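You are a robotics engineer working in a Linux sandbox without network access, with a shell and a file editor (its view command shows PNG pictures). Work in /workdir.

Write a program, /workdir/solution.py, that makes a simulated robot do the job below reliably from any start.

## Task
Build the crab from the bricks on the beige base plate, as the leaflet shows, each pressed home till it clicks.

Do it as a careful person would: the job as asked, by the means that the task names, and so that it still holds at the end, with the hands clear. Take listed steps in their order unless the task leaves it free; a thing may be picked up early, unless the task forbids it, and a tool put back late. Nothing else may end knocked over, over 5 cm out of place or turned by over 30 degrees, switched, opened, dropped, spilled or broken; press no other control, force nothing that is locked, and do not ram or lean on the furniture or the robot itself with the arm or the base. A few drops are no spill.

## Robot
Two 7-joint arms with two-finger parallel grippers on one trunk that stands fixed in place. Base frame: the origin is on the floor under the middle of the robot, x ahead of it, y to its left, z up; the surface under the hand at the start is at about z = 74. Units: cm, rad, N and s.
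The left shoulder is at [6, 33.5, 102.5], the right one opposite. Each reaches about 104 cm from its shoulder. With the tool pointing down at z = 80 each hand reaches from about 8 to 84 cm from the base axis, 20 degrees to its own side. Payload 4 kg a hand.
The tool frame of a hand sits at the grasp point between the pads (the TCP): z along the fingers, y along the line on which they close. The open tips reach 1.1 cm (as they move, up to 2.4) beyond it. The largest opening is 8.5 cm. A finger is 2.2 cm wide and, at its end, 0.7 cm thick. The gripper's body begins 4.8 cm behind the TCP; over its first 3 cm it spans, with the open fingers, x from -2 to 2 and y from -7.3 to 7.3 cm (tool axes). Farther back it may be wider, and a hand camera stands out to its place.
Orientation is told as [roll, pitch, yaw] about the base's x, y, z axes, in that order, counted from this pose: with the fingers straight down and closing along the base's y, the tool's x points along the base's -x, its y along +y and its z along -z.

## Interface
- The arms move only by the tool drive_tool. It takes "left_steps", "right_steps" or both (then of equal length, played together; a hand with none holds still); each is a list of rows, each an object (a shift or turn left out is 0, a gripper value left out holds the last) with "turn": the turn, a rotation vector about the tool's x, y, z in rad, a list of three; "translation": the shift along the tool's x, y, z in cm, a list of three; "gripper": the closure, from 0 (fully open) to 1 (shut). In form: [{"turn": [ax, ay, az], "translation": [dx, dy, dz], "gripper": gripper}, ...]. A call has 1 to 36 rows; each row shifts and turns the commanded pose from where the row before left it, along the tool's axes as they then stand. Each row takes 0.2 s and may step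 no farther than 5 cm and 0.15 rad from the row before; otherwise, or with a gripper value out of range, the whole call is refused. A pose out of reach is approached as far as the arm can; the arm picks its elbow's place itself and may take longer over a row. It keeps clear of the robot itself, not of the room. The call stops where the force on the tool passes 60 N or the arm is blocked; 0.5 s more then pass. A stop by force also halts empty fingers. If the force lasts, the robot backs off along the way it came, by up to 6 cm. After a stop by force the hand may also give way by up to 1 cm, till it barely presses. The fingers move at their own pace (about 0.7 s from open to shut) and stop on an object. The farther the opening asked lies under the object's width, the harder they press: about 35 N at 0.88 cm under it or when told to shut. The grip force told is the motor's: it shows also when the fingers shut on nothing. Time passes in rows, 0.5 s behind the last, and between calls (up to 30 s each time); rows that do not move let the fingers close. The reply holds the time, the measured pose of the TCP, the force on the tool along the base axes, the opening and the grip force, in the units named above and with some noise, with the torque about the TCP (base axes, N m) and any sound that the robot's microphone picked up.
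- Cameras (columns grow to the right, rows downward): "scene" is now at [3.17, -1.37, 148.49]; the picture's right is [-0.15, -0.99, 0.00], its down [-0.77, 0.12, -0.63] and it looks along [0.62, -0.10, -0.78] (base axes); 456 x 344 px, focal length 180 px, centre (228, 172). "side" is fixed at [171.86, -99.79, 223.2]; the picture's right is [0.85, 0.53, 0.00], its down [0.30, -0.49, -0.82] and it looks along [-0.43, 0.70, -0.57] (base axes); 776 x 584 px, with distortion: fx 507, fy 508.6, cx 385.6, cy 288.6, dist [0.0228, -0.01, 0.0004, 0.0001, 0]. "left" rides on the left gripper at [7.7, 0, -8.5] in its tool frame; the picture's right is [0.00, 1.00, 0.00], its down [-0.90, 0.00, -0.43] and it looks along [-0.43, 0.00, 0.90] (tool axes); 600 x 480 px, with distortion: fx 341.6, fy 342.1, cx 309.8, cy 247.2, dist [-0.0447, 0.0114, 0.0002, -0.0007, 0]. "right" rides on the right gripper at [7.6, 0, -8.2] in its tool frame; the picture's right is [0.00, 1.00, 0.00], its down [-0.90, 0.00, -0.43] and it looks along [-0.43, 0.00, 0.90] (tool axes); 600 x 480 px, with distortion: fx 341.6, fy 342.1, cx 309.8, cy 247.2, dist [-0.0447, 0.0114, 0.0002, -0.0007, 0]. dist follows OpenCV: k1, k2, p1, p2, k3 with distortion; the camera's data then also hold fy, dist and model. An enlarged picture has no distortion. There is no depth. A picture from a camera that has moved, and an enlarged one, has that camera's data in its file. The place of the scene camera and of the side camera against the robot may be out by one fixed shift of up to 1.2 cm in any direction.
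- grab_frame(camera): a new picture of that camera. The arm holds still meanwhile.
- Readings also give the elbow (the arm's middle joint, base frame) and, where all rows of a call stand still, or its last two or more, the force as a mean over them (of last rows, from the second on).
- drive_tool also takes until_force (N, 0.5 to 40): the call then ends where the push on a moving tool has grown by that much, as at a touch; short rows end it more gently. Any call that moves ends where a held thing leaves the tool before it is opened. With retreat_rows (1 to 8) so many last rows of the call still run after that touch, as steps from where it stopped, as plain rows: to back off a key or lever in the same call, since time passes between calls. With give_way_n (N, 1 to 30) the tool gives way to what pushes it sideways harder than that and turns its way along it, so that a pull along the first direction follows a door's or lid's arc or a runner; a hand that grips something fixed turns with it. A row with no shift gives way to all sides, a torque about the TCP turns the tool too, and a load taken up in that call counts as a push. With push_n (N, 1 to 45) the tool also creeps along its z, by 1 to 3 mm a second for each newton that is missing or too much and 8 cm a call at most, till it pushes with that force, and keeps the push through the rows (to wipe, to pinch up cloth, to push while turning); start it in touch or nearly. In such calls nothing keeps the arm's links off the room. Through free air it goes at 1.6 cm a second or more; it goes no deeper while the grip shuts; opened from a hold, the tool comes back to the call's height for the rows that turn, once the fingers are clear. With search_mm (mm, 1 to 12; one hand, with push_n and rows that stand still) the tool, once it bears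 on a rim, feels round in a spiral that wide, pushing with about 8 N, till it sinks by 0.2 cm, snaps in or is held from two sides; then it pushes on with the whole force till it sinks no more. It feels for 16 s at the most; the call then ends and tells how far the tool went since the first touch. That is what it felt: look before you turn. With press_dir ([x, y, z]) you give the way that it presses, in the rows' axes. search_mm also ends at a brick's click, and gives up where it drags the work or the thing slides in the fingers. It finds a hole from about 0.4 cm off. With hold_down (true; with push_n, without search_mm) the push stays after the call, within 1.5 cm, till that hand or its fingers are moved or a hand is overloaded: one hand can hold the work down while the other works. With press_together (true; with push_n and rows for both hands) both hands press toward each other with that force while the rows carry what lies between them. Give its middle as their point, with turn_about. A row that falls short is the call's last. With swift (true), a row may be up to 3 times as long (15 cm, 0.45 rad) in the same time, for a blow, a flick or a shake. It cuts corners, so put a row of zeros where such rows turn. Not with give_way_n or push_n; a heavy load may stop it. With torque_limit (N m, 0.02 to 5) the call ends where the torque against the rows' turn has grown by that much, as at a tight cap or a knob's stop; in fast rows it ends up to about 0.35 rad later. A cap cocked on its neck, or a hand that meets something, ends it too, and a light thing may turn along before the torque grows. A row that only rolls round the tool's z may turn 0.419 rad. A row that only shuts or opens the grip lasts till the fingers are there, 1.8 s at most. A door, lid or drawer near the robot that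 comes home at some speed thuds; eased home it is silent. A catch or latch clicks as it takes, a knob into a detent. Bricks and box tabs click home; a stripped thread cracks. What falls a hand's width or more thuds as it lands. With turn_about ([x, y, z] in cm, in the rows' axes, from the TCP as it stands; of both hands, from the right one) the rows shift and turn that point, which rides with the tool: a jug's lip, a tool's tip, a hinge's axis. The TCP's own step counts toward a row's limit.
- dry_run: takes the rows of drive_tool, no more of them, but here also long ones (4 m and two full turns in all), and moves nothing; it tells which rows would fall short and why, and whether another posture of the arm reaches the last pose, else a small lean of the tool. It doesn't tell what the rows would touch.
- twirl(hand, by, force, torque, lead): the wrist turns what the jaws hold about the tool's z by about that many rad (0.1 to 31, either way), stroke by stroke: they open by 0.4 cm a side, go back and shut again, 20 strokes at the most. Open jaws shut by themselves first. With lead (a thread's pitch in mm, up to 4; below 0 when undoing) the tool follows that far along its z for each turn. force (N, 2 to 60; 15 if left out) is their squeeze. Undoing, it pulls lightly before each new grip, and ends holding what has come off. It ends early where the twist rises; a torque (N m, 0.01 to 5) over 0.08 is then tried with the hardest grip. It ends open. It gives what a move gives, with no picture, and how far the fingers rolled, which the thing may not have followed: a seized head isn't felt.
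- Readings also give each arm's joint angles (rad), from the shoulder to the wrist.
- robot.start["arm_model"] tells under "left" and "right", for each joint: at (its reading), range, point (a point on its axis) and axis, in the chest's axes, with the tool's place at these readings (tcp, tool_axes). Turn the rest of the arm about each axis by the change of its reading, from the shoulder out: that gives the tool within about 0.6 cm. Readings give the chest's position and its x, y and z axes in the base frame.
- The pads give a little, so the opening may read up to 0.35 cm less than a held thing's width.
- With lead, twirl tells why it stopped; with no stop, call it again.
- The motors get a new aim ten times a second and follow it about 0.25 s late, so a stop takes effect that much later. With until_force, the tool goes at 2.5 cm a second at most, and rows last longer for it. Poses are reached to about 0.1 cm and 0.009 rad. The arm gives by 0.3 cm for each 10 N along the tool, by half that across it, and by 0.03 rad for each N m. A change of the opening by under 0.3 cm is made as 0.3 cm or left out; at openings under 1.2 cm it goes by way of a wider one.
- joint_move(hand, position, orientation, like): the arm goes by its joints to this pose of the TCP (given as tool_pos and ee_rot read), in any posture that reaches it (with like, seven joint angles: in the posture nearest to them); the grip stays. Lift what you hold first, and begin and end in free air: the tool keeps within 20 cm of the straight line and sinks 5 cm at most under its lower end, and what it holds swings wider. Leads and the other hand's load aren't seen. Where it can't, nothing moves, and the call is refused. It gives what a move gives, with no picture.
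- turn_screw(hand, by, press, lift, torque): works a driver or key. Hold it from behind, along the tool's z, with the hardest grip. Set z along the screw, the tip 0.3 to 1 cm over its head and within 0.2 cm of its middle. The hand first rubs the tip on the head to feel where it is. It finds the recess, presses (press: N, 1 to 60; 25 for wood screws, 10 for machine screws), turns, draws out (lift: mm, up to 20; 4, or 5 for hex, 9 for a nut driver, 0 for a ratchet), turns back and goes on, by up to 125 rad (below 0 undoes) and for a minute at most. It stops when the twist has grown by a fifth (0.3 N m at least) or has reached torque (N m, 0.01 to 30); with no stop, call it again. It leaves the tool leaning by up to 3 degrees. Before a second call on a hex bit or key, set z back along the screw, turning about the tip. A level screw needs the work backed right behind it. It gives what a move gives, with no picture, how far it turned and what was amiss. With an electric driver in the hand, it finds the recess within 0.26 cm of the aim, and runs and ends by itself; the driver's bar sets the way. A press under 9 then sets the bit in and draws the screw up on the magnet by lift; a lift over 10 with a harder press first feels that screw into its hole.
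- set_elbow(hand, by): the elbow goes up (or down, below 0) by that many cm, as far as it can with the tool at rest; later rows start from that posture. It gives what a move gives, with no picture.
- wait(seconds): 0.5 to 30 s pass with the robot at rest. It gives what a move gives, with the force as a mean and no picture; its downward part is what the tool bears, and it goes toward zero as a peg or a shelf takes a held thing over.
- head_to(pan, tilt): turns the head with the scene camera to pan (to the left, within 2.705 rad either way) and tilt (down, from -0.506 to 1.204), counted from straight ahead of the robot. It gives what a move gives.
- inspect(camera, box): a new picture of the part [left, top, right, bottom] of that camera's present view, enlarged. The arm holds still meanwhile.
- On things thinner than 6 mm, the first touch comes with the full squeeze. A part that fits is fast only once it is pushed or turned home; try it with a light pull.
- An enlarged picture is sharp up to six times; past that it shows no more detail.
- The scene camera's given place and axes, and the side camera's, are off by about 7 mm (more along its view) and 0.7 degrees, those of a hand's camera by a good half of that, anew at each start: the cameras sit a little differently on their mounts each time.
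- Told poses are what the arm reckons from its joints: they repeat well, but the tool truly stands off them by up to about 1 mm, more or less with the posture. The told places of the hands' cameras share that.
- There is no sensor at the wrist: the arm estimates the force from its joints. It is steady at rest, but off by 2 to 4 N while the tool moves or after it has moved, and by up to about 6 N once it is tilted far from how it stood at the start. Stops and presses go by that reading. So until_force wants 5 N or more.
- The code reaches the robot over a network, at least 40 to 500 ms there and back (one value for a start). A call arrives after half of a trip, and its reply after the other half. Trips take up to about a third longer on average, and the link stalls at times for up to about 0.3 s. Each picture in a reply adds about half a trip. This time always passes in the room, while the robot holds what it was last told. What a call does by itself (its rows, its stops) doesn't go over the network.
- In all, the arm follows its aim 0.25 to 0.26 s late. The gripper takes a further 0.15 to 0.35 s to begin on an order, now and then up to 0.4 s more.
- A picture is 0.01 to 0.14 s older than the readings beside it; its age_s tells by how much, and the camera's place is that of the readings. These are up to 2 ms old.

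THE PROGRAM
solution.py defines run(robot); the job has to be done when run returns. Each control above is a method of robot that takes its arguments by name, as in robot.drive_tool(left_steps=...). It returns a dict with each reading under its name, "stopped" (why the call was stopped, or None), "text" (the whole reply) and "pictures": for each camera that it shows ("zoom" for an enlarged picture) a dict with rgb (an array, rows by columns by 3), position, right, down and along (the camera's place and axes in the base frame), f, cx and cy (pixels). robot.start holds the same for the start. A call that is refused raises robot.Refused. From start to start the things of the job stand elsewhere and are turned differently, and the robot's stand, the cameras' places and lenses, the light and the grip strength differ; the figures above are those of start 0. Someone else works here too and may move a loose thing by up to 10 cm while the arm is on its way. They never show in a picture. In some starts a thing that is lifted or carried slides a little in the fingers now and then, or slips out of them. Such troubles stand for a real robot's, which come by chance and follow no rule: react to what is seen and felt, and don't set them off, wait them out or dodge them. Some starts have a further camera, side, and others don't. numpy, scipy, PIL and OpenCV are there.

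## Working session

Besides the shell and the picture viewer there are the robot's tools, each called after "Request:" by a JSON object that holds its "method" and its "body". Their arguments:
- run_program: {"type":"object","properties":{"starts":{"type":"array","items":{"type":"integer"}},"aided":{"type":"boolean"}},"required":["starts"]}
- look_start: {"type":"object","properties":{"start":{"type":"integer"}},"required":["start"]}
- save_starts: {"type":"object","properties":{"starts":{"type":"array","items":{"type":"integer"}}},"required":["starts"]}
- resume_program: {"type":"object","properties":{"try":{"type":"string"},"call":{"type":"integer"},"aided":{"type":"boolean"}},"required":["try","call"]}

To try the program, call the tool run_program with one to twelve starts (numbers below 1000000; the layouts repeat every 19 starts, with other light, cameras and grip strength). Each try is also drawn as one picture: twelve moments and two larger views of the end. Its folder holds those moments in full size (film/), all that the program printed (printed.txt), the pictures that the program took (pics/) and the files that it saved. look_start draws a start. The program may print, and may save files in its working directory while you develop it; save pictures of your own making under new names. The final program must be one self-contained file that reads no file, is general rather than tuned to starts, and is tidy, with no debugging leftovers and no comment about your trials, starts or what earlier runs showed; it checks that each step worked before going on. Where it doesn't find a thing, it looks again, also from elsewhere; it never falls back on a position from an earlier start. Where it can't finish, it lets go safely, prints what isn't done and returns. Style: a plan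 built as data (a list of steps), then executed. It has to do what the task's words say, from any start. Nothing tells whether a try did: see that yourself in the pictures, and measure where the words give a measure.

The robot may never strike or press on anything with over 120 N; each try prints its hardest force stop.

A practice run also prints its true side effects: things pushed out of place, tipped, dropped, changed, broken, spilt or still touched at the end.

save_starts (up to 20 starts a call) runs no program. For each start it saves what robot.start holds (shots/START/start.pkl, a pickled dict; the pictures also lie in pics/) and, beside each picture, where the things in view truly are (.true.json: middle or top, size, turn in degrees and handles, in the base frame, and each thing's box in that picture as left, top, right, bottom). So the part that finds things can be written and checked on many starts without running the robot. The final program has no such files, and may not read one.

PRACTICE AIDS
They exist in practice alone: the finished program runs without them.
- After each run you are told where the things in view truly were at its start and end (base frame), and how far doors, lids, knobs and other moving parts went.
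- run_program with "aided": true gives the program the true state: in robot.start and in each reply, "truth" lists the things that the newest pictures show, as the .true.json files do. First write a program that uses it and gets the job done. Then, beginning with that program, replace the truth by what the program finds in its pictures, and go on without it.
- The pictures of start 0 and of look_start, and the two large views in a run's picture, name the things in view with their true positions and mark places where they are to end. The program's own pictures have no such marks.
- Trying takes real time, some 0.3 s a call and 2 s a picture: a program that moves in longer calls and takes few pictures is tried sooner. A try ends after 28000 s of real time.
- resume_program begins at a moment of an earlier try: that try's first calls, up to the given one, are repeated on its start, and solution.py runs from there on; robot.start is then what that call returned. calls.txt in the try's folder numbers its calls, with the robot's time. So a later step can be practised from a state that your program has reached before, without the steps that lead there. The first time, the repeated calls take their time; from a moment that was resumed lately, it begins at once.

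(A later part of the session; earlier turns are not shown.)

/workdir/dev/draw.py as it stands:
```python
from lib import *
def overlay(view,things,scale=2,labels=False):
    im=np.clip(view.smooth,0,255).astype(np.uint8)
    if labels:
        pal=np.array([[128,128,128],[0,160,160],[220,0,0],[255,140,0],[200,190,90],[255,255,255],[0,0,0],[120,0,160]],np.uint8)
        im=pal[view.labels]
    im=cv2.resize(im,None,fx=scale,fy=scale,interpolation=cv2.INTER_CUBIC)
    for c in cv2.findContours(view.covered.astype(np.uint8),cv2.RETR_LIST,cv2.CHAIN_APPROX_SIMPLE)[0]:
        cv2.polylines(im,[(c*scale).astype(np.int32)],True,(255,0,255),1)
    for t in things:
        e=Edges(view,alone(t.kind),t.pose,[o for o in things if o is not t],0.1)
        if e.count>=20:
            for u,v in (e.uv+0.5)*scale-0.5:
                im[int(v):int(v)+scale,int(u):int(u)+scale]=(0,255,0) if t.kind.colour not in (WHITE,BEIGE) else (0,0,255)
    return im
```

```bash
cd /workdir && cat dev/shim.py dev/build.py dev/S dev/L dev/resume.sh dev/views.py
```

```text
# ---- development shim
import pickle, time, traceback, functools, copyreg, os
T0=time.time()
def log(*a):
    with open('log.txt','a') as f: print(*a,file=f)
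def fmt(T): return '(%.2f %.2f %.2f y%.1f t%.1f)'%(*T[:3,3],np.degrees(yaw_of(T)),np.degrees(np.arccos(min(1,abs(T[2,2])))))
def show(a):
    if isinstance(a,Hand): return a.name
    if isinstance(a,Thing): return a.kind.name+fmt(a.pose)
    if isinstance(a,Step): return 'step%d[%d]'%(a.number,PLAN.index(a))
    if isinstance(a,Grip): return 'grip'+fmt(a.tool)+'w%.2f'%a.width
    if isinstance(a,Kind): return a.name
    if isinstance(a,np.ndarray) and a.shape==(4,4): return fmt(a)
    if isinstance(a,np.ndarray): return str(a.round(3))
    if isinstance(a,(tuple,list)): return '['+','.join(show(x) for x in a[:4])+']' if len(a)<9 else '[%d]'%len(a)
    if isinstance(a,float): return '%.2f'%a
    if isinstance(a,View): return 'view#%s'%getattr(a,'call','')
    return str(a)[:40]
class Spy:
    def __init__(s,r): s._r=r; s.n=0; s.start=r.start; s.Refused=r.Refused; s.truth=None
    def __getattr__(s,k):
        def call(**a):
            r=getattr(s._r,k)(**a); s.n+=1
            if r.get('truth'): s.truth=r['truth']
            if k=='drive_tool':
                n='left' if 'left_steps' in a else 'right'
                ex=[l[:100] for l in r['text'].split('\n') if not l.startswith(('left_','right_','chest','head','clock','stopped in row','left j','right j'))]
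                log('    .%d %.0f'%(s.n,r['clock']),n[0],len(a[n+'_steps']),r[n+'_tool_pos'],r[n+'_ee_rot'],'F',r[n+'_wrist_force'],'w',r[n+'_width'],r[n+'_gripper_force'],(r['stopped'] or '').split('hand): ')[-1][:28],*ex)
            return r
        return call
def traced(cls,*names):
    for name in names:
        def wrap_(f,name=name):
            @functools.wraps(f)
            def g(self,*a,**k):
                log('>',name,*map(show,a),*[q+'='+show(v) for q,v in k.items()],'#%d %.0fs'%(SPY.n,time.time()-T0))
                r=f(self,*a,**k)
                if r is not None: log('<',name,show(r))
                return r
            return g
        if hasattr(cls,name): setattr(cls,name,wrap_(getattr(cls,name)))
traced(Job,'survey','tune','look_at_work','drag_plate','pick','felt_height','put_down','set_aside','take','lower_to_seat','find_studs','press','recover','stand_back','righting_grip','search_for','shows_built')
_fit=fit; VERB=[False]
def fit(view,parts,T,*a,**k):
    r=_fit(view,parts,T,*a,**k)
    if VERB[0]: log('  fit',parts[0].kind.name,fmt(r.pose),'d',step_between(T,r.pose).round(3),'o%.2f e%.0f'%(r.outline,r.evidence))
    return r
def verbose(cls,*names):
    for name in names:
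        def wrap_(f):
            def g(self,*a,**k):
                VERB[0]=True
                try: return f(self,*a,**k)
                finally: VERB[0]=False
            return g
        if hasattr(cls,name): setattr(cls,name,wrap_(getattr(cls,name)))
verbose(Job,'sight','stand_back')
_look=Hand.look
def look_(self):
    v=_look(self); v.call=SPY.n
    with open('views.txt','a') as f: print(repr((SPY.n,self.name,self.width,float(self.table),self.mount.round(5).tolist(),self.correction.round(5).tolist(),len(JOB.scene.built),None if JOB.scene.work is None else JOB.scene.work.round(5).tolist(),None if JOB.held is None else (JOB.held[0].name,JOB.held[1].round(5).tolist()))),file=f)
    return v
Hand.look=look_
_update=Scene.update
def update_(self,view,*a,**k):
    r=_update(self,view,*a,**k); log('  saw #%d'%view.call,len(r),'of',len(self.bricks),'plate '+fmt(self.work) if any(t.kind is PLATE for t in r) else ''); return r
Scene.update=update_
_cal=calibrate
def calibrate(*a):
    r=_cal(*a); log('  calibration',None if r is None else step_between(np.eye(4),r).round(4),'table',a[2]); return r
ALLK={k.name:k for k in KINDS+[PLATE,HAND_OVER]}
def pack(o):
    if isinstance(o,Thing): return ('T',o.kind.name,o.pose)
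    if isinstance(o,Step): return ('S',PLAN.index(o))
    if isinstance(o,list): return [pack(x) for x in o]
    return o
def unpack(o):
    if isinstance(o,tuple) and o and o[0]=='T': return Thing(ALLK[o[1]],o[2])
    if isinstance(o,tuple) and o and o[0]=='S': return PLAN[o[1]]
    if isinstance(o,list): return [unpack(x) for x in o]
    return o
def save_state(job):
    st=dict(hands=[{k:v for k,v in h.__dict__.items() if k!='robot'} for h in job.hands],scene={k:pack(v) for k,v in job.scene.__dict__.items()},
            job={k:pack(v) for k,v in job.__dict__.items() if k not in('hands','scene','builder','holder') and not callable(v)},holder=job.holder and job.hands.index(job.holder),builder=job.hands.index(job.builder))
    import gzip; pickle.dump(st,gzip.open('state_%d.pkl'%SPY.n,'wb')); log('== state',SPY.n,'built',len(job.scene.built))
_rec=Job.recover
def rec_(self,*a):
    save_state(self); return _rec(self,*a)
Job.recover=rec_
_fs=find_stray
def find_stray(*a):
    r=_fs(*a); log('  stray',show(r),r and r.pose[2,:3].round(2)); return r
_lay=Job.lay_out
def lay_(self,*a):
    save_state(self); return _lay(self,*a)
Job.lay_out=lay_
_init=Job.__init__
def init_(self,robot):
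    global JOB
    JOB=self
    if not RESUME:
        _init(self,robot)
        if HOOK: self.carry_out=lambda plan: HOOK(self)
        return
    import gzip,base64,io
    st=pickle.load(gzip.open(io.BytesIO(base64.b64decode(RESUME))))
    self.hands=[]
    for d in st['hands']:
        h=Hand.__new__(Hand); h.__dict__.update(d); h.robot=robot; self.hands.append(h)
    self.scene=Scene(); self.scene.__dict__.update({k:unpack(v) for k,v in st['scene'].items()})
    if 'top' not in st['scene']: self.scene.top=self.scene.table.copy()
    self.__dict__.update({k:unpack(v) for k,v in st['job'].items()}); self.builder=self.hands[st['builder']]
    self.holder=None if st.get('holder') is None else self.hands[st['holder']]; self.__dict__.setdefault('strays',[]); self.__dict__.setdefault('setbacks',0); self.__dict__.setdefault('random',np.random.default_rng(0))
    self.get_ready=lambda:None
    self.carry_out=lambda plan: HOOK(self) if HOOK else [self.persist(self.build,st) for st in plan[len(self.scene.built):STOP]]
Job.__init__=init_
_run=run; RESUME=None; HOOK=None; STOP=None; N0=0
_print=print
def print(*a,**k):
    _print(*a,**k)
    if 'file' not in k: log('!!',*a)
def run(robot):
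    global SPY
    SPY=Spy(robot); SPY.n=N0
    try: _run(SPY)
    except Exception: log(traceback.format_exc())
    log('end #%d %.0fs real, cpu %.0f'%(SPY.n,time.time()-T0,time.process_time()))
import sys,glob
parts=sorted(glob.glob('/workdir/src/[0-9]_*.py'))
text='\n'.join(open(p).read() for p in parts)
open('/workdir/dev/lib.py','w').write(text)
for extra in sys.argv[1:]:
    if extra!='final': text+='\n\n'+open(extra).read()
if len(sys.argv)>1: open('/workdir/solution.py','w').write(text)
#!/bin/bash
# short log: S [from_call] [to_call] [run]
R=${3:-$(ls -d /workdir/runs/* | tail -1)}
python - "$R" "${1:-0}" "${2:-99999}" <<'P'
import sys,re
n=0
for l in open(sys.argv[1]+'/log.txt'):
    m=re.match(r'    \.(\d+)',l) or re.search(r'#(\d+)',l)
    if m: n=int(m.group(1))
    if int(sys.argv[2])<=n<=int(sys.argv[3]) and not l.startswith(('> look_closely','< look_at','> sight','> check_seat')):
        l=l.replace(' brick','').replace('the force on the tool change','touch').replace(', ',' ').replace('    .','.').replace('[ ','[')
        l=re.sub(r'(?<![\d])0\.(\d)',r'.\1',re.sub(r' +',' ',l))
        print(l.rstrip()[:170])
P
#!/bin/bash
cat $(ls -d /workdir/runs/* | tail -1)/log.txt
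#!/bin/bash
# usage: resume.sh runs/012_start6 CALL [extra.py]
cd /workdir
python - "$@" <<'P'
import sys,base64
open('/workdir/dev/_resume.py','w').write('RESUME=%r\nN0=%s\n'%(base64.b64encode(open('%s/state_%s.pkl'%(sys.argv[1],sys.argv[2]),'rb').read()),sys.argv[2]))
P
python dev/build.py dev/shim.py dev/_resume.py ${@:3}
import sys,json,glob; sys.path.insert(0,'/workdir/dev')
from draw import *; from sheet import sheet
ALLK={k.name:k for k in KINDS}
def load(run):
    out={}
    lines=open(run+'/views.txt').readlines()
    files=sorted(glob.glob(run+'/pics/*_zoom.json'),key=lambda f:int(f.split('/')[-1].split('_')[0]))[-len(lines):]
    assert len(files)==len(lines),(len(files),len(lines))
    for line,file in zip(lines,files):
        n,name,width,table,mount,corr,built,work,held=eval(line,{"np":np})
        out[n]=dict(n=n,name=name,width=width,table=table,mount=np.array(mount),corr=np.array(corr),built=built,work=None if work is None else np.array(work),held=held and Thing(ALLK[held[0]],np.array(held[1])),file=file)
    return out
def view_of(d):
    f=d['file']
    p=json.load(open(f)); p['rgb']=cv2.imread(f[:-4]+'png')[...,::-1]
    v=View(p,d['mount'],d['corr'],hand_hulls(d['width'],0.12 if np.any(d['corr']!=np.eye(4)) else 0.6)); v.rgb=p['rgb']
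    return v
def parts_of(d): return alone(PLATE)+[Thing(s.kind,seat_of(s)) for s in PLAN[:d['built']]]
if __name__=='__main__':
    import os; os.system('rm -f /workdir/dev/a.png')
    D=load(sys.argv[1]); ims=[]
    for n in map(int,sys.argv[2:]):
        d=D[n]; v=view_of(d); th=[]
        if d['work'] is not None: th+=placed(parts_of(d),d['work'])
        if d['held']: th.append(Thing(d['held'].kind,v.tool@d['held'].pose))
        ims.append(overlay(v,th,1) if len(sys.argv)>6 else cv2.resize(overlay(v,th,2),None,fx=.75,fy=.75,interpolation=cv2.INTER_AREA))
    sheet(ims,2 if len(ims)<5 else 3,'/workdir/dev/a.png')
```

```bash
cd /workdir && python dev/build.py dev/shim.py && python -m pyflakes solution.py | head
```

```text
python3.13: No module named pyflakes
```

Request:
{"method": "run_program", "body": {"starts": [1,2]}}

```text
start 1: the program ran to its end; ended at 1191 s after 617 calls; force stops 0; side effects: none; picture: runs/020_start1/film.png
truly, at the start (base frame, cm): beige base plate middle [66.4, -10.5, 74.5], turned -64.0 degrees; white two-by-four brick middle [70.9, 30.0, 75.2], turned 71.0 degrees; white two-by-four brick middle [71.6, 9.9, 75.2], turned -94.0 degrees; red two-by-three sloped brick middle [61.9, -52.0, 75.2], turned -82.0 degrees; red two-by-three sloped brick middle [76.4, 20.5, 75.2], turned -98.0 degrees; red two-by-three sloped brick middle [78.5, -33.5, 75.2], turned 121.0 degrees; red two-by-three sloped brick middle [63.9, -43.0, 75.2], turned -89.0 degrees; orange two-by-four brick middle [80.2, 8.8, 75.2], turned -86.0 degrees; orange two-by-four brick middle [59.6, 11.2, 75.2], turned 103.0 degrees; orange two-by-two sloped brick middle [55.0, -26.6, 75.2], turned 94.0 degrees; orange two-by-two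 sloped brick middle [71.3, 18.5, 75.2], turned -90.0 degrees; red two-by-six brick middle [70.6, -33.1, 75.2], turned -86.0 degrees; red two-by-six brick middle [63.8, -33.0, 75.2], turned -89.0 degrees; red two-by-six brick middle [66.5, 16.4, 75.2], turned -88.0 degrees; red two-by-four brick middle [84.3, 22.1, 75.2], turned 57.0 degrees; red two-by-four sloped brick middle [64.4, 30.8, 75.2], turned -9.0 degrees
truly, at the end (base frame, cm): beige base plate middle [62.8, -14.6, 74.5], turned -66.0 degrees; white two-by-four brick middle [68.6, -12.0, 75.8], turned 114.0 degrees; white two-by-four brick middle [62.8, -14.6, 75.8], turned 114.0 degrees; red two-by-three sloped brick middle [60.5, -9.4, 75.8], turned 114.0 degrees; red two-by-three sloped brick middle [70.9, -17.1, 75.8], turned -66.0 degrees; red two-by-three sloped brick middle [65.1, -19.7, 75.8], turned -66.0 degrees; red two-by-three sloped brick middle [66.4, -6.9, 75.8], turned 114.0 degrees; orange two-by-four brick middle [60.3, -20.9, 75.8], turned 24.0 degrees; orange two-by-four brick middle [56.4, -12.1, 75.8], turned 24.0 degrees; orange two-by-two sloped brick middle [55.0, -12.8, 77.7], turned -156.0 degrees; orange two-by-two sloped brick middle [58.9, -21.5, 77.7], turned -156.0 degrees; red two-by-six brick middle [64.4, -10.3, 77.7], turned 24.0 degrees; red two-by-six brick middle [65.7, -13.3, 77.7], turned -156.0 degrees; red two-by-six brick middle [67.0, -16.2, 77.7], turned -156.0 degrees; red two-by-four brick middle [67.2, -12.6, 79.6], turned 24.0 degrees; red two-by-four sloped brick middle [68.5, -15.5, 79.7], turned -66.0 degrees
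trying again, as the brick was not to be felt
trying again, as the black round brick is not where it was seen
trying again, as the black round brick is not where it was seen
trying again, as the black round brick is not where it was seen
trying again, as the black round brick is not where it was seen
trying again, as the black round brick is not where it was seen
trying again, as the black round brick is not where it was seen
trying again, as the black round brick is not where it was seen
trying again, as the black round brick is not where it was seen

start 2: the program ran to its end; ended at 1183 s after 642 calls; force stops 0; side effects: none; picture: runs/020_start2/film.png
truly, at the start (base frame, cm): beige base plate middle [75.0, -11.2, 74.5], turned -116.0 degrees; white two-by-four brick middle [70.9, 29.6, 75.2], turned 103.0 degrees; white two-by-four brick middle [71.0, 7.5, 75.2], turned -76.0 degrees; red two-by-three sloped brick middle [53.7, -48.9, 75.2], turned -64.0 degrees; red two-by-three sloped brick middle [78.1, 21.8, 75.2], turned -104.0 degrees; red two-by-three sloped brick middle [79.7, -28.8, 75.2], turned 85.0 degrees; red two-by-three sloped brick middle [61.1, -44.4, 75.2], turned -91.0 degrees; orange two-by-four brick middle [81.9, 9.4, 75.2], turned -76.0 degrees; orange two-by-four brick middle [55.2, 5.1, 75.2], turned 70.0 degrees; orange two-by-two sloped brick middle [59.7, -36.2, 75.2], turned 47.0 degrees; orange two-by-two sloped brick middle [71.4, 16.0, 75.2], turned -68.0 degrees; red two-by-six brick middle [72.0, -31.9, 75.2], turned -85.0 degrees; red two-by-six brick middle [66.2, -33.0, 75.2], turned -94.0 degrees; red two-by-six brick middle [64.7, 9.4, 75.2], turned -82.0 degrees; red two-by-four brick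 middle [91.0, 17.8, 75.2], turned 86.0 degrees; red two-by-four sloped brick middle [64.7, 25.1, 75.2], turned 6.0 degrees
truly, at the end (base frame, cm): beige base plate middle [61.9, -14.9, 74.5], turned -116.0 degrees; white two-by-four brick middle [61.9, -14.9, 75.8], turned 64.0 degrees; white two-by-four brick middle [67.6, -17.7, 75.8], turned -116.0 degrees; red two-by-three sloped brick middle [64.4, -9.9, 75.8], turned 64.0 degrees; red two-by-three sloped brick middle [59.4, -19.9, 75.8], turned -116.0 degrees; red two-by-three sloped brick middle [65.2, -22.7, 75.8], turned -116.0 degrees; red two-by-three sloped brick middle [70.1, -12.7, 75.8], turned 64.0 degrees; orange two-by-four brick middle [55.5, -17.1, 75.8], turned -26.0 degrees; orange two-by-four brick middle [59.7, -8.5, 75.8], turned -26.0 degrees; orange two-by-two sloped brick middle [58.3, -7.8, 77.7], turned 154.0 degrees; orange two-by-two sloped brick middle [54.0, -16.4, 77.7], turned 154.0 degrees; red two-by-six brick middle [66.2, -13.4, 77.7], turned -26.0 degrees; red two-by-six brick middle [64.8, -16.3, 77.7], turned -26.0 degrees; red two-by-six brick middle [63.4, -19.2, 77.7], turned -26.0 degrees; red two-by-four brick middle [66.2, -17.0, 79.6], turned 154.0 degrees; red two-by-four sloped brick middle [64.8, -19.9, 79.7], turned -116.0 degrees
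trying again, as the fingers missed the white 2x4 brick
trying again, as the white 2x4 brick is not where it was seen
trying again, as the black round brick has slid in the fingers
trying again, as the black round brick has slid in the fingers
trying again, as the black round brick has slid in the fingers
trying again, as the black round brick has slid in the fingers
trying again, as the black round brick has slid in the fingers
trying again, as the black round brick has slid in the fingers
trying again, as the black round brick has slid in the fingers
```

```bash
cd /workdir; cat runs/020_start1/printed.txt; cat runs/020_start2/printed.txt; tail -1 runs/020_start1/log.txt; tail -1 runs/020_start2/log.txt; grep -E "^(==|!!)" runs/020_start1/log.txt | tr '\n' ';'; ls runs/020_start1
```

```text
trying again, as the brick was not to be felt
trying again, as the black round brick is not where it was seen
trying again, as the black round brick is not where it was seen
trying again, as the black round brick is not where it was seen
trying again, as the black round brick is not where it was seen
trying again, as the black round brick is not where it was seen
trying again, as the black round brick is not where it was seen
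trying again, as the black round brick is not where it was seen
trying again, as the black round brick is not where it was seen
trying again, as the fingers missed the white 2x4 brick
trying again, as the white 2x4 brick is not where it was seen
trying again, as the black round brick has slid in the fingers
trying again, as the black round brick has slid in the fingers
trying again, as the black round brick has slid in the fingers
trying again, as the black round brick has slid in the fingers
trying again, as the black round brick has slid in the fingers
trying again, as the black round brick has slid in the fingers
trying again, as the black round brick has slid in the fingers
end #617 1692s real, cpu 114
end #642 1615s real, cpu 118
== state 38 built 0;== state 75 built 1;== state 103 built 2;== state 121 built 3;== state 138 built 4;== state 165 built 5;== state 204 built 6;== state 221 built 7;== state 248 built 8;== state 264 built 9;== state 298 built 10;== state 316 built 11;!! trying again, as the brick was not to be felt;== state 322 built 11;== state 350 built 12;== state 389 built 13;== state 417 built 14;== state 435 built 15;== state 463 built 16;== state 479 built 17;== state 503 built 18;!! trying again, as the black round brick is not where it was seen;== state 517 built 18;!! trying again, as the black round brick is not where it was seen;== state 521 built 18;!! trying again, as the black round brick is not where it was seen;== state 525 built 18;== state 540 built 19;!! trying again, as the black round brick is not where it was seen;== state 554 built 19;!! trying again, as the black round brick is not where it was seen;== state 558 built 19;!! trying again, as the black round brick is not where it was seen;== state 562 built 19;!! trying again, as the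 black round brick is not where it was seen;== state 566 built 19;!! trying again, as the black round brick is not where it was seen;== state 584 built 19;calls.txt
film
film.png
log.txt
pics
printed.txt
solution.py
state_103.pkl
state_121.pkl
state_138.pkl
state_165.pkl
state_204.pkl
state_221.pkl
state_248.pkl
state_264.pkl
state_298.pkl
state_316.pkl
state_322.pkl
state_350.pkl
state_38.pkl
state_389.pkl
state_417.pkl
state_435.pkl
state_463.pkl
state_479.pkl
state_503.pkl
state_517.pkl
state_521.pkl
state_525.pkl
state_540.pkl
state_554.pkl
state_558.pkl
state_562.pkl
state_566.pkl
state_584.pkl
state_75.pkl
views.txt
```

View /workdir/runs/020_start1/film.png

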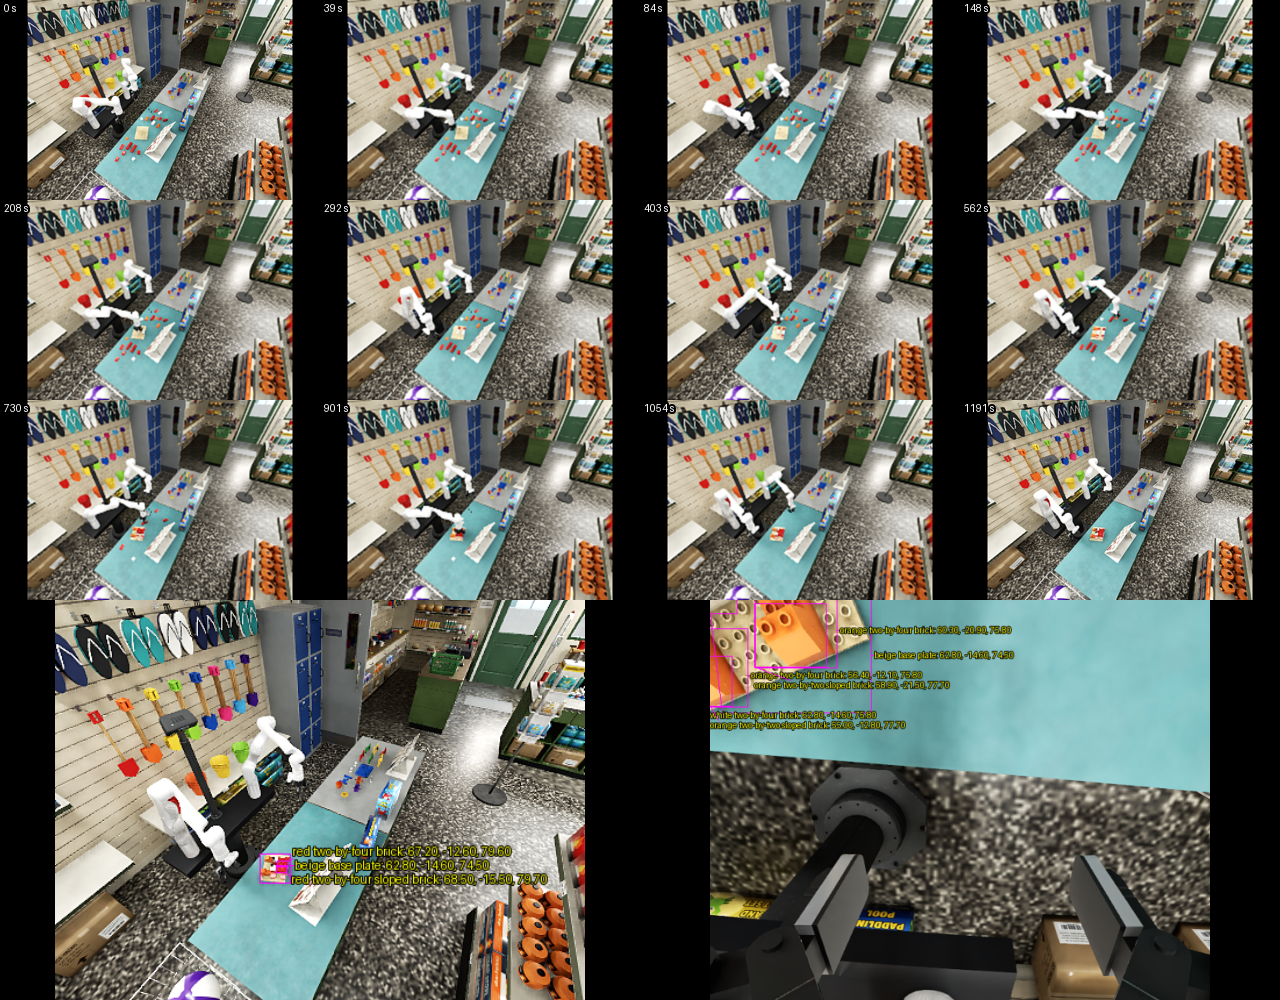

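```bash
cd /workdir && dev/S 298 390 runs/020_start1
```

```text
> take step7[10] #298 747s
> pick right red 2x6(63.89 -32.92 73.98 y91.4 t.1) grip(63.89 -32.93 76.96 y91.4 t.1)w3.16 False #298 747s
.299 606 r 10 [63.79 -32.97 85.95] [.002 -.001 -1.546] F [-1.1 -1.4 .1] w 5.43 .0
 saw #300 1 of 10
.301 609 r 4 [63.8 -32.98 79.29] [.002 -.001 -1.548] F [1.1 .0 1.1] w 4.43 .1
.302 611 r 6 [63.88 -33.04 76.95] [.002 -.001 -1.548] F [-1.0 -1.2 1.1] w 4.43 .0
.303 613 r 1 [63.88 -33.03 76.99] [.002 -.001 -1.548] F [-.9 -1.1 1.5] w 3.16 38.2
> lower_to_seat step7[10] #303 756s
.304 616 r 13 [65.77 -11.95 81.28] [.002 .004 -2.728] F [-.5 -.7 1.3] w 3.16 38.1
 fit red 2x6 (65.85 -11.97 78.31 y23.7 t.3) d [-.057 -.031 .048 -.001 .002 0. ] o.79 e202
 fit red 2x6 (65.85 -11.97 78.31 y23.7 t.2) d [-.057 -.031 .048 -.001 .002 0. ] o.79 e203
 fit beige base plate (62.80 -13.26 74.04 y-66.2 t.2) d [-.035 -.001 -.012 .001 -.003 -0. ] o.74 e775
 fit beige base plate (62.80 -13.26 74.04 y-66.2 t.2) d [0. 0. -0. 0. -0. -0.] o.74 e776
.306 618 r 2 [65.69 -11.98 80.45] [.002 .002 -2.728] F [.5 -1.8 .9] w 3.16 38.0
 fit red 2x6 (65.80 -11.99 77.53 y23.7 t.2) d [.001 0. .001 -0. 0. 0. ] o.79 e208
 fit red 2x6 (65.80 -11.99 77.53 y23.7 t.3) d [.002 .001 .003 0. -0. 0. ] o.79 e207
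 fit beige base plate (62.82 -13.24 74.04 y-66.2 t.2) d [.021 .011 .001 -0. 0. 0. ] o.75 e808
.308 620 r 4 [65.82 -11.91 79.98] [.002 .002 -2.728] F [-.2 -1.6 3.1] w 3.16 37.9 touch
< lower_to_seat (65.76 -11.94 79.54 y23.8 t.2)
> find_studs step7[10] (65.76 -11.94 79.54 y23.8 t.2) #308 768s
.309 625 r 19 [65.65 -12.09 79.87] [.004 .005 -2.726] F [.1 -2.6 4.1] w 3.16 37.6
.310 626 r 4 [65.64 -12.06 79.85] [.007 .005 -2.728] F [.8 -2.2 12.7] w 3.16 37.9
.311 628 r 4 [65.62 -12.06 79.77] [.004 .009 -2.728] F [1.8 -1.6 20.7] w 3.16 38.1
.312 629 r 4 [65.67 -12.05 79.53] [.002 .0 -2.728] F [3.3 -.2 27.3] w 3.16 38.2 heard: click
.313 631 r 2 [65.72 -12.11 79.58] [.0 .007 -2.728] F [-.1 -.3 -1.8] w 3.16 37.9
> stand_back step7[10] #313 801s
.314 633 r 3 [65.61 -12.05 82.04] [.0 .007 -2.728] F [-.5 .4 .3] w 4.05 .1
.315 635 r 4 [65.6 -12.06 84.58] [.001 .005 -2.728] F [-2.6 .1 .9] w 6.05 .0
 fit beige base plate (62.93 -13.40 74.06 y-66.3 t.1) d [.107 .094 .005 .001 -.002 -.001] o.69 e1449
 fit beige base plate (62.93 -13.40 74.06 y-66.3 t.1) d [-0. 0. -0. 0. -0. -0.] o.69 e1448
 fit red 2x6 (65.84 -12.11 76.61 y23.7 t.2) d [-.01 -0. -.014 .002 -0. -0. ] o.78 e215
< stand_back [-.009 .004 -.014 .002 -.001 -0. ]
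== state 316 built 11
> take step8[11] #316 806s
> pick right red 2x6(70.67 -33.07 74.04 y94.4 t.1) grip(70.67 -33.08 78.39 y-85.6 t.1)w2.53 True #316 806s
.317 639 r 15 [70.54 -33.12 87.4] [-.003 -.004 1.639] F [-.6 -.9 .1] w 4.83 .1
 saw #318 2 of 9
> felt_height right grip(70.66 -33.03 78.40 y-85.7 t.0)w2.53 #318 812s
.319 642 r 4 [70.6 -32.95 79.4] [.0 .004 1.641] F [-1.8 -.3 1.6] w .0 30.5
.320 644 r 4 [70.72 -33.09 78.72] [.0 -.002 1.65] F [-2.6 -1.1 6.1] w .0 30.1
!! trying again as the was not to be felt
> look_at_work #320 815s
.321 646 r 9 [61.69 -10.57 88.09] [.0 .004 1.981] F [.2 1.1 -.8] w 8.48 .0
 saw #322 2 of 9 plate (62.95 -13.32 74.10 y-66.3 t.2)
== state 322 built 11
> take step8[11] #322 819s
> pick right red 2x6(70.66 -33.02 74.05 y94.3 t.0) grip(70.66 -33.03 78.40 y-85.7 t.0)w2.53 True #322 820s
.323 650 r 8 [70.64 -33.06 87.37] [.003 -.002 1.642] F [-1.6 -1.4 2.6] w 4.81 .0
 saw #324 2 of 9
> felt_height right grip(70.66 -33.03 78.39 y-85.9 t.1)w2.53 #324 824s
.325 653 r 4 [70.59 -32.95 79.43] [.002 .0 1.642] F [-.4 -.8 1.1] w .0 28.0
.326 655 r 4 [70.7 -33.09 78.72] [.002 .0 1.642] F [-.1 -.6 2.2] w .0 28.2 touch
.327 656 r 1 [70.59 -33.0 79.66] [.002 .0 1.642] F [-1.8 -1.8 .8] w .0 27.4
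< felt_height grip(70.66 -33.03 78.38 y-85.9 t.1)w2.53
.328 657 r 3 [70.65 -33.02 79.36] [-.005 -.004 1.642] F [-1.3 -1.0 .5] w 3.89 .0
.329 658 r 3 [70.59 -33.07 78.35] [-.005 -.004 1.642] F [-1.7 -1.3 .5] w 3.89 .0
.330 659 r 1 [70.69 -33.03 78.39] [-.005 -.004 1.642] F [-.6 -1.4 .5] w 2.51 38.0
> lower_to_seat step8[11] #330 833s
.331 664 r 17 [64.56 -9.02 84.58] [.002 .003 -2.728] F [.8 -.6 1.3] w 2.51 37.9
 fit red 2x6 (64.65 -9.10 80.24 y23.7 t.4) d [-.088 -.047 .047 -.001 .001 0. ] o.70 e169
 fit red 2x6 (64.65 -9.10 80.24 y23.7 t.3) d [-.089 -.049 .047 -.002 .002 0. ] o.70 e169
 fit beige base plate (62.95 -13.36 74.05 y-66.3 t.2) d [.243 -.045 -.007 .001 -.003 .02 ] o.72 e933
 fit beige base plate (62.95 -13.36 74.05 y-66.3 t.2) d [0. -0. -0. 0. -0. 0.] o.72 e934
.333 666 r 6 [64.61 -8.88 81.99] [.002 .003 -2.728] F [-1.8 -3.2 .1] w 2.51 37.6
 fit red 2x6 (64.64 -8.99 77.61 y23.7 t.3) d [-.006 -.001 -.001 -0. .001 0. ] o.69 e168
 fit red 2x6 (64.64 -8.99 77.61 y23.7 t.2) d [-.012 -.006 -.007 -.002 .003 0. ] o.69 e169
 fit beige base plate (62.93 -13.39 74.04 y-66.2 t.2) d [-.016 -.028 -.01 -0. 0. 0. ] o.76 e873
.335 669 r 5 [64.67 -9.16 81.35] [.002 .003 -2.728] F [-.8 -.5 1.4] w 2.51 37.7 touch
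< lower_to_seat (64.64 -9.13 80.92 y23.7 t.2)
> find_studs step8[11] (64.64 -9.13 80.92 y23.7 t.2) #335 850s
.336 673 r 19 [64.51 -9.35 81.26] [.002 .003 -2.728] F [-2.2 -2.1 3.9] w 2.51 37.6
.337 674 r 3 [64.51 -9.34 81.25] [.004 .002 -2.728] F [-1.8 -1.8 7.8] w 2.51 37.8
.338 676 r 1 [64.46 -9.38 81.27] [.002 .002 -2.728] F [-1.1 -1.2 -2.7] w 2.51 37.5
> stand_back step8[11] #338 878s
.339 679 r 3 [64.5 -9.37 83.79] [.002 .002 -2.728] F [-.4 -.9 .6] w 3.43 .0
.340 680 r 4 [64.48 -9.37 86.31] [.002 .002 -2.728] F [1.1 -1.4 1.9] w 6.05 .0
 fit beige base plate (62.92 -13.65 74.04 y-66.3 t.2) d [-.014 -.009 -.01 -0. -.003 -.001] o.71 e1419
 fit beige base plate (62.92 -13.65 74.04 y-66.3 t.2) d [0. 0. 0. 0. -0. -0.] o.71 e1413
 fit red 2x6 (64.55 -9.44 76.59 y23.7 t1.8) d [-.007 -.013 -.021 -.001 -.029 -.001] o.69 e126
< stand_back [-.012 -.009 -.021 -.013 -.026 -.001]
> press step8[11] [0. 0. 2.34] #341 885s
.342 683 r 3 [64.52 -9.52 82.57] [.002 .002 -2.728] F [.5 -1.4 2.6] w .0 30.4
.343 685 r 6 [64.5 -9.35 81.6] [.002 .002 -2.728] F [-.3 -.3 2.4] w .0 30.5 touch
.344 687 r 4 [64.49 -9.35 81.59] [.004 .003 -2.728] F [2.1 .1 10.2] w .0 27.4
.345 688 r 4 [64.49 -9.37 81.56] [-.002 .003 -2.728] F [1.4 .2 18.3] w .0 27.8
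.346 690 r 4 [64.47 -9.38 81.27] [.002 .004 -2.73] F [5.0 2.5 22.0] w .0 28.3 heard: click
.347 691 r 2 [64.43 -9.41 81.28] [.002 .0 -2.73] F [.5 .5 2.2] w .0 30.1
> stand_back step8[11] #347 910s
.348 692 r 2 [64.55 -9.4 83.86] [.002 .002 -2.73] F [.0 .3 .1] w .0 30.1
.349 694 r 4 [64.49 -9.47 86.31] [.002 .002 -2.73] F [-.8 .6 -.1] w 6.05 .0
 fit beige base plate (62.86 -13.66 74.04 y-66.3 t.2) d [-.056 -.008 -.02 .002 -.003 -0. ] o.71 e1475
 fit beige base plate (62.86 -13.66 74.04 y-66.3 t.2) d [0. -0. -0. 0. -0. -0.] o.71 e1477
 fit red 2x6 (64.43 -9.45 76.51 y23.7 t.5) d [-.067 -.008 -.102 .003 .011 0. ] o.73 e189
< stand_back [-.064 .02 -.101 .007 .009 0. ]
== state 350 built 12
> take step8[12] #350 914s
> pick left red 2x6(66.19 13.07 74.01 y90.0 t.0) grip(66.19 13.07 76.99 y-90.0 t.0)w3.16 #350 914s
.351 697 r 9 [49.93 -36.06 94.03] [-.004 -.002 3.103] F [-1.2 -1.4 1.0] w 6.05 .0
.352 700 l 9 [66.16 13.14 86.05] [-.004 -.004 1.576] F [.4 -.8 -2.2] w 5.43 .0
 saw #353 2 of 8
.354 704 l 4 [66.19 13.09 79.36] [-.004 -.004 1.576] F [1.8 .7 -.2] w 4.43 .1
.355 706 l 6 [66.05 13.14 76.93] [.005 .0 1.576] F [-.6 .0 .1] w 4.43 .1
.356 708 l 1 [66.05 13.13 76.95] [.005 .0 1.576] F [-.6 .0 .3] w 3.16 37.4
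> put_down step=step8[12] #356 926s
.357 710 l 7 [60.99 3.56 80.12] [.002 -.003 1.052] F [-.5 -.5 -1.6] w 3.16 38.3
.358 714 l 12 [61.08 3.5 76.98] [.002 -.003 1.052] F [-2.5 -1.3 .3] w 3.16 38.1 touch
.359 716 l 4 [61.03 3.55 79.96] [.002 -.003 1.055] F [-.7 .8 -1.9] w 4.43 .1
> pick right red 2x6(61.05 3.46 74.09 y60.3 t.0) grip(61.05 3.46 78.44 y60.3 t.0)w2.53 True #359 935s
.360 719 l 11 [50.01 36.08 94.05] [-.005 .002 1.602] F [.2 1.4 -1.1] w 4.43 .0
.361 722 r 12 [61.13 3.4 87.5] [.0 .002 -2.096] F [-1.9 -1.6 1.8] w 4.83 .2
 saw #362 2 of 8
> felt_height right grip(61.04 3.58 78.38 y60.4 t.0)w2.53 #362 942s
.363 724 r 5 [61.14 3.48 79.5] [-.002 -.002 -2.089] F [.0 -2.0 1.9] w .0 30.7
.364 726 r 5 [61.04 3.62 78.74] [-.002 -.002 -2.089] F [-.4 .9 2.1] w .0 29.9 touch
.365 727 r 1 [60.99 3.58 79.73] [.0 .002 -2.089] F [.3 -.2 .6] w .0 30.7
< felt_height grip(61.04 3.58 78.40 y60.4 t.0)w2.53
.366 729 r 3 [60.99 3.58 79.37] [-.002 .002 -2.089] F [-.7 1.1 1.4] w 3.89 .0
.367 730 r 3 [61.0 3.56 78.38] [-.002 .002 -2.089] F [-1.2 -.1 3.2] w 3.89 .1
.368 731 r 1 [61.01 3.56 78.42] [.0 .002 -2.089] F [-1.2 -.3 3.5] w 2.51 37.8
> lower_to_seat step8[12] #368 953s
.369 734 r 8 [66.91 -15.42 84.46] [-.004 .009 -2.729] F [-2.2 .1 2.3] w 2.51 38.4
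 fit red 2x6 (67.03 -15.38 80.06 y23.7 t.6) d [-.052 -.03 .018 -0. -0. .001] o.70 e171
 fit red 2x6 (67.03 -15.38 80.06 y23.7 t.6) d [-.052 -.031 .019 -.001 -0. .001] o.70 e171
 fit beige base plate (62.85 -13.66 74.02 y-66.3 t.1) d [-.014 -.001 -.031 .001 -.002 -0. ] o.70 e875
 fit beige base plate (62.85 -13.66 74.02 y-66.3 t.1) d [0. 0. 0. -0. -0. -0.] o.70 e876
.371 736 r 6 [67.22 -15.55 81.99] [-.003 .0 -2.728] F [.1 -2.3 2.1] w 2.51 37.7
 fit red 2x6 (67.30 -15.52 77.59 y23.7 t.3) d [-.001 -.001 -0. -0. 0. 0. ] o.66 e168
 fit red 2x6 (67.29 -15.52 77.58 y23.7 t.2) d [-.009 -.007 -.01 -.002 .002 0. ] o.66 e166
 fit beige base plate (62.84 -13.65 74.04 y-66.3 t.1) d [-.004 .012 .012 .001 0. 0. ] o.76 e859
.373 739 r 5 [67.06 -15.21 81.39] [-.003 .0 -2.728] F [.2 -.8 2.3] w 2.51 37.4 touch
< lower_to_seat (67.07 -15.28 80.95 y23.6 t.3)
> find_studs step8[12] (67.07 -15.28 80.95 y23.6 t.3) #373 967s
.374 743 r 19 [66.97 -15.42 81.3] [-.002 .003 -2.727] F [-2.4 -1.1 4.4] w 2.51 38.1
.375 745 r 4 [66.96 -15.38 81.29] [.002 .004 -2.731] F [-.8 -.5 8.9] w 2.51 37.4
.376 746 r 1 [67.01 -15.38 81.44] [.003 .004 -2.73] F [-1.2 -.6 -1.8] w 2.51 38.3
> stand_back step8[12] #376 997s
.377 749 r 3 [66.96 -15.4 83.86] [.002 .004 -2.73] F [-1.9 .2 .1] w 3.43 .1
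.378 750 r 4 [66.9 -15.44 86.37] [.002 .004 -2.73] F [-.4 .3 2.8] w 6.05 .0
 fit beige base plate (62.96 -13.74 74.00 y-66.3 t.1) d [.113 -.09 -.051 .002 -.001 -.001] o.69 e1371
 fit beige base plate (62.96 -13.74 74.00 y-66.3 t.1) d [-0. 0. -0. 0. -0. -0.] o.69 e1370
 fit red 2x6 (67.17 -15.39 76.61 y23.8 t1.8) d [.002 -.002 .04 .017 -.025 .002] o.70 e125
< stand_back [.001 -.002 .04 .005 -.03 .002]
> press step8[12] [0. 0. 2.34] #379 1004s
.380 754 r 3 [67.12 -15.39 82.62] [.002 .004 -2.73] F [-.8 -.9 .0] w .0 28.0
.381 756 r 6 [67.11 -15.39 81.6] [.003 .004 -2.731] F [-2.1 -.9 2.5] w .0 27.5 touch
.382 758 r 4 [67.11 -15.38 81.59] [.005 .003 -2.73] F [-2.2 -.4 11.2] w .0 27.7
.383 759 r 4 [67.12 -15.41 81.56] [.0 .005 -2.73] F [-.8 -.8 19.7] w .0 27.8
.384 760 r 4 [67.08 -15.4 81.33] [.007 .009 -2.73] F [2.3 .5 23.8] w .0 28.1
.385 762 r 4 [67.11 -15.38 81.28] [.004 .001 -2.73] F [-.4 -.3 31.2] w .0 27.9 heard: click
.386 763 r 2 [67.11 -15.38 81.3] [.004 .001 -2.73] F [-2.6 -1.1 1.4] w .0 27.6
> stand_back step8[12] #386 1037s
.387 764 r 2 [67.16 -15.31 83.77] [.002 .001 -2.73] F [-1.1 -1.9 1.5] w .0 27.3
.388 766 r 4 [67.16 -15.45 86.32] [.002 .005 -2.731] F [.6 -.8 1.4] w 5.99 .1
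 fit beige base plate (62.95 -13.71 74.04 y-66.3 t.2) d [-.007 .03 -.019 .002 -.003 -.02 ] o.70 e1436
 fit beige base plate (62.95 -13.71 74.04 y-66.3 t.2) d [0. 0. -0. 0. -0. -0.] o.70 e1437
 fit red 2x6 (67.10 -15.39 76.51 y23.8 t.4) d [-.055 -.037 -.099 -.007 .006 .001] o.74 e198
< stand_back [-.066 -.012 -.099 -.004 .009 .001]
== state 389 built 13
> take step9[13] #389 1042s
> pick left red 2x4(84.57 22.02 74.03 y56.8 t.1) grip(84.19 22.08 76.52 y-33.7 t12.7)w6.36 #389 1042s
.390 769 r 8 [50.06 -36.06 94.02] [.0 -.002 -3.075] F [.3 .0 .1] w 5.99 .1
```

```bash
cd /workdir && python dev/views.py runs/020_start1 $(cut -d, -f1 runs/020_start1/views.txt | tr -d '(' | awk '$1>503' | head -9) ; cut -d, -f1 runs/020_start1/views.txt | tr -d '(' | awk '$1>503' | tr '\n' ' '
```

```text
506 515 517 519 521 523 525 527 532 534 540 543 552 554 556 558 560 562 564 566 568 570 572 575 577 579 582 584 586 588 590 593 595 597 600 605 607 614 616 
```

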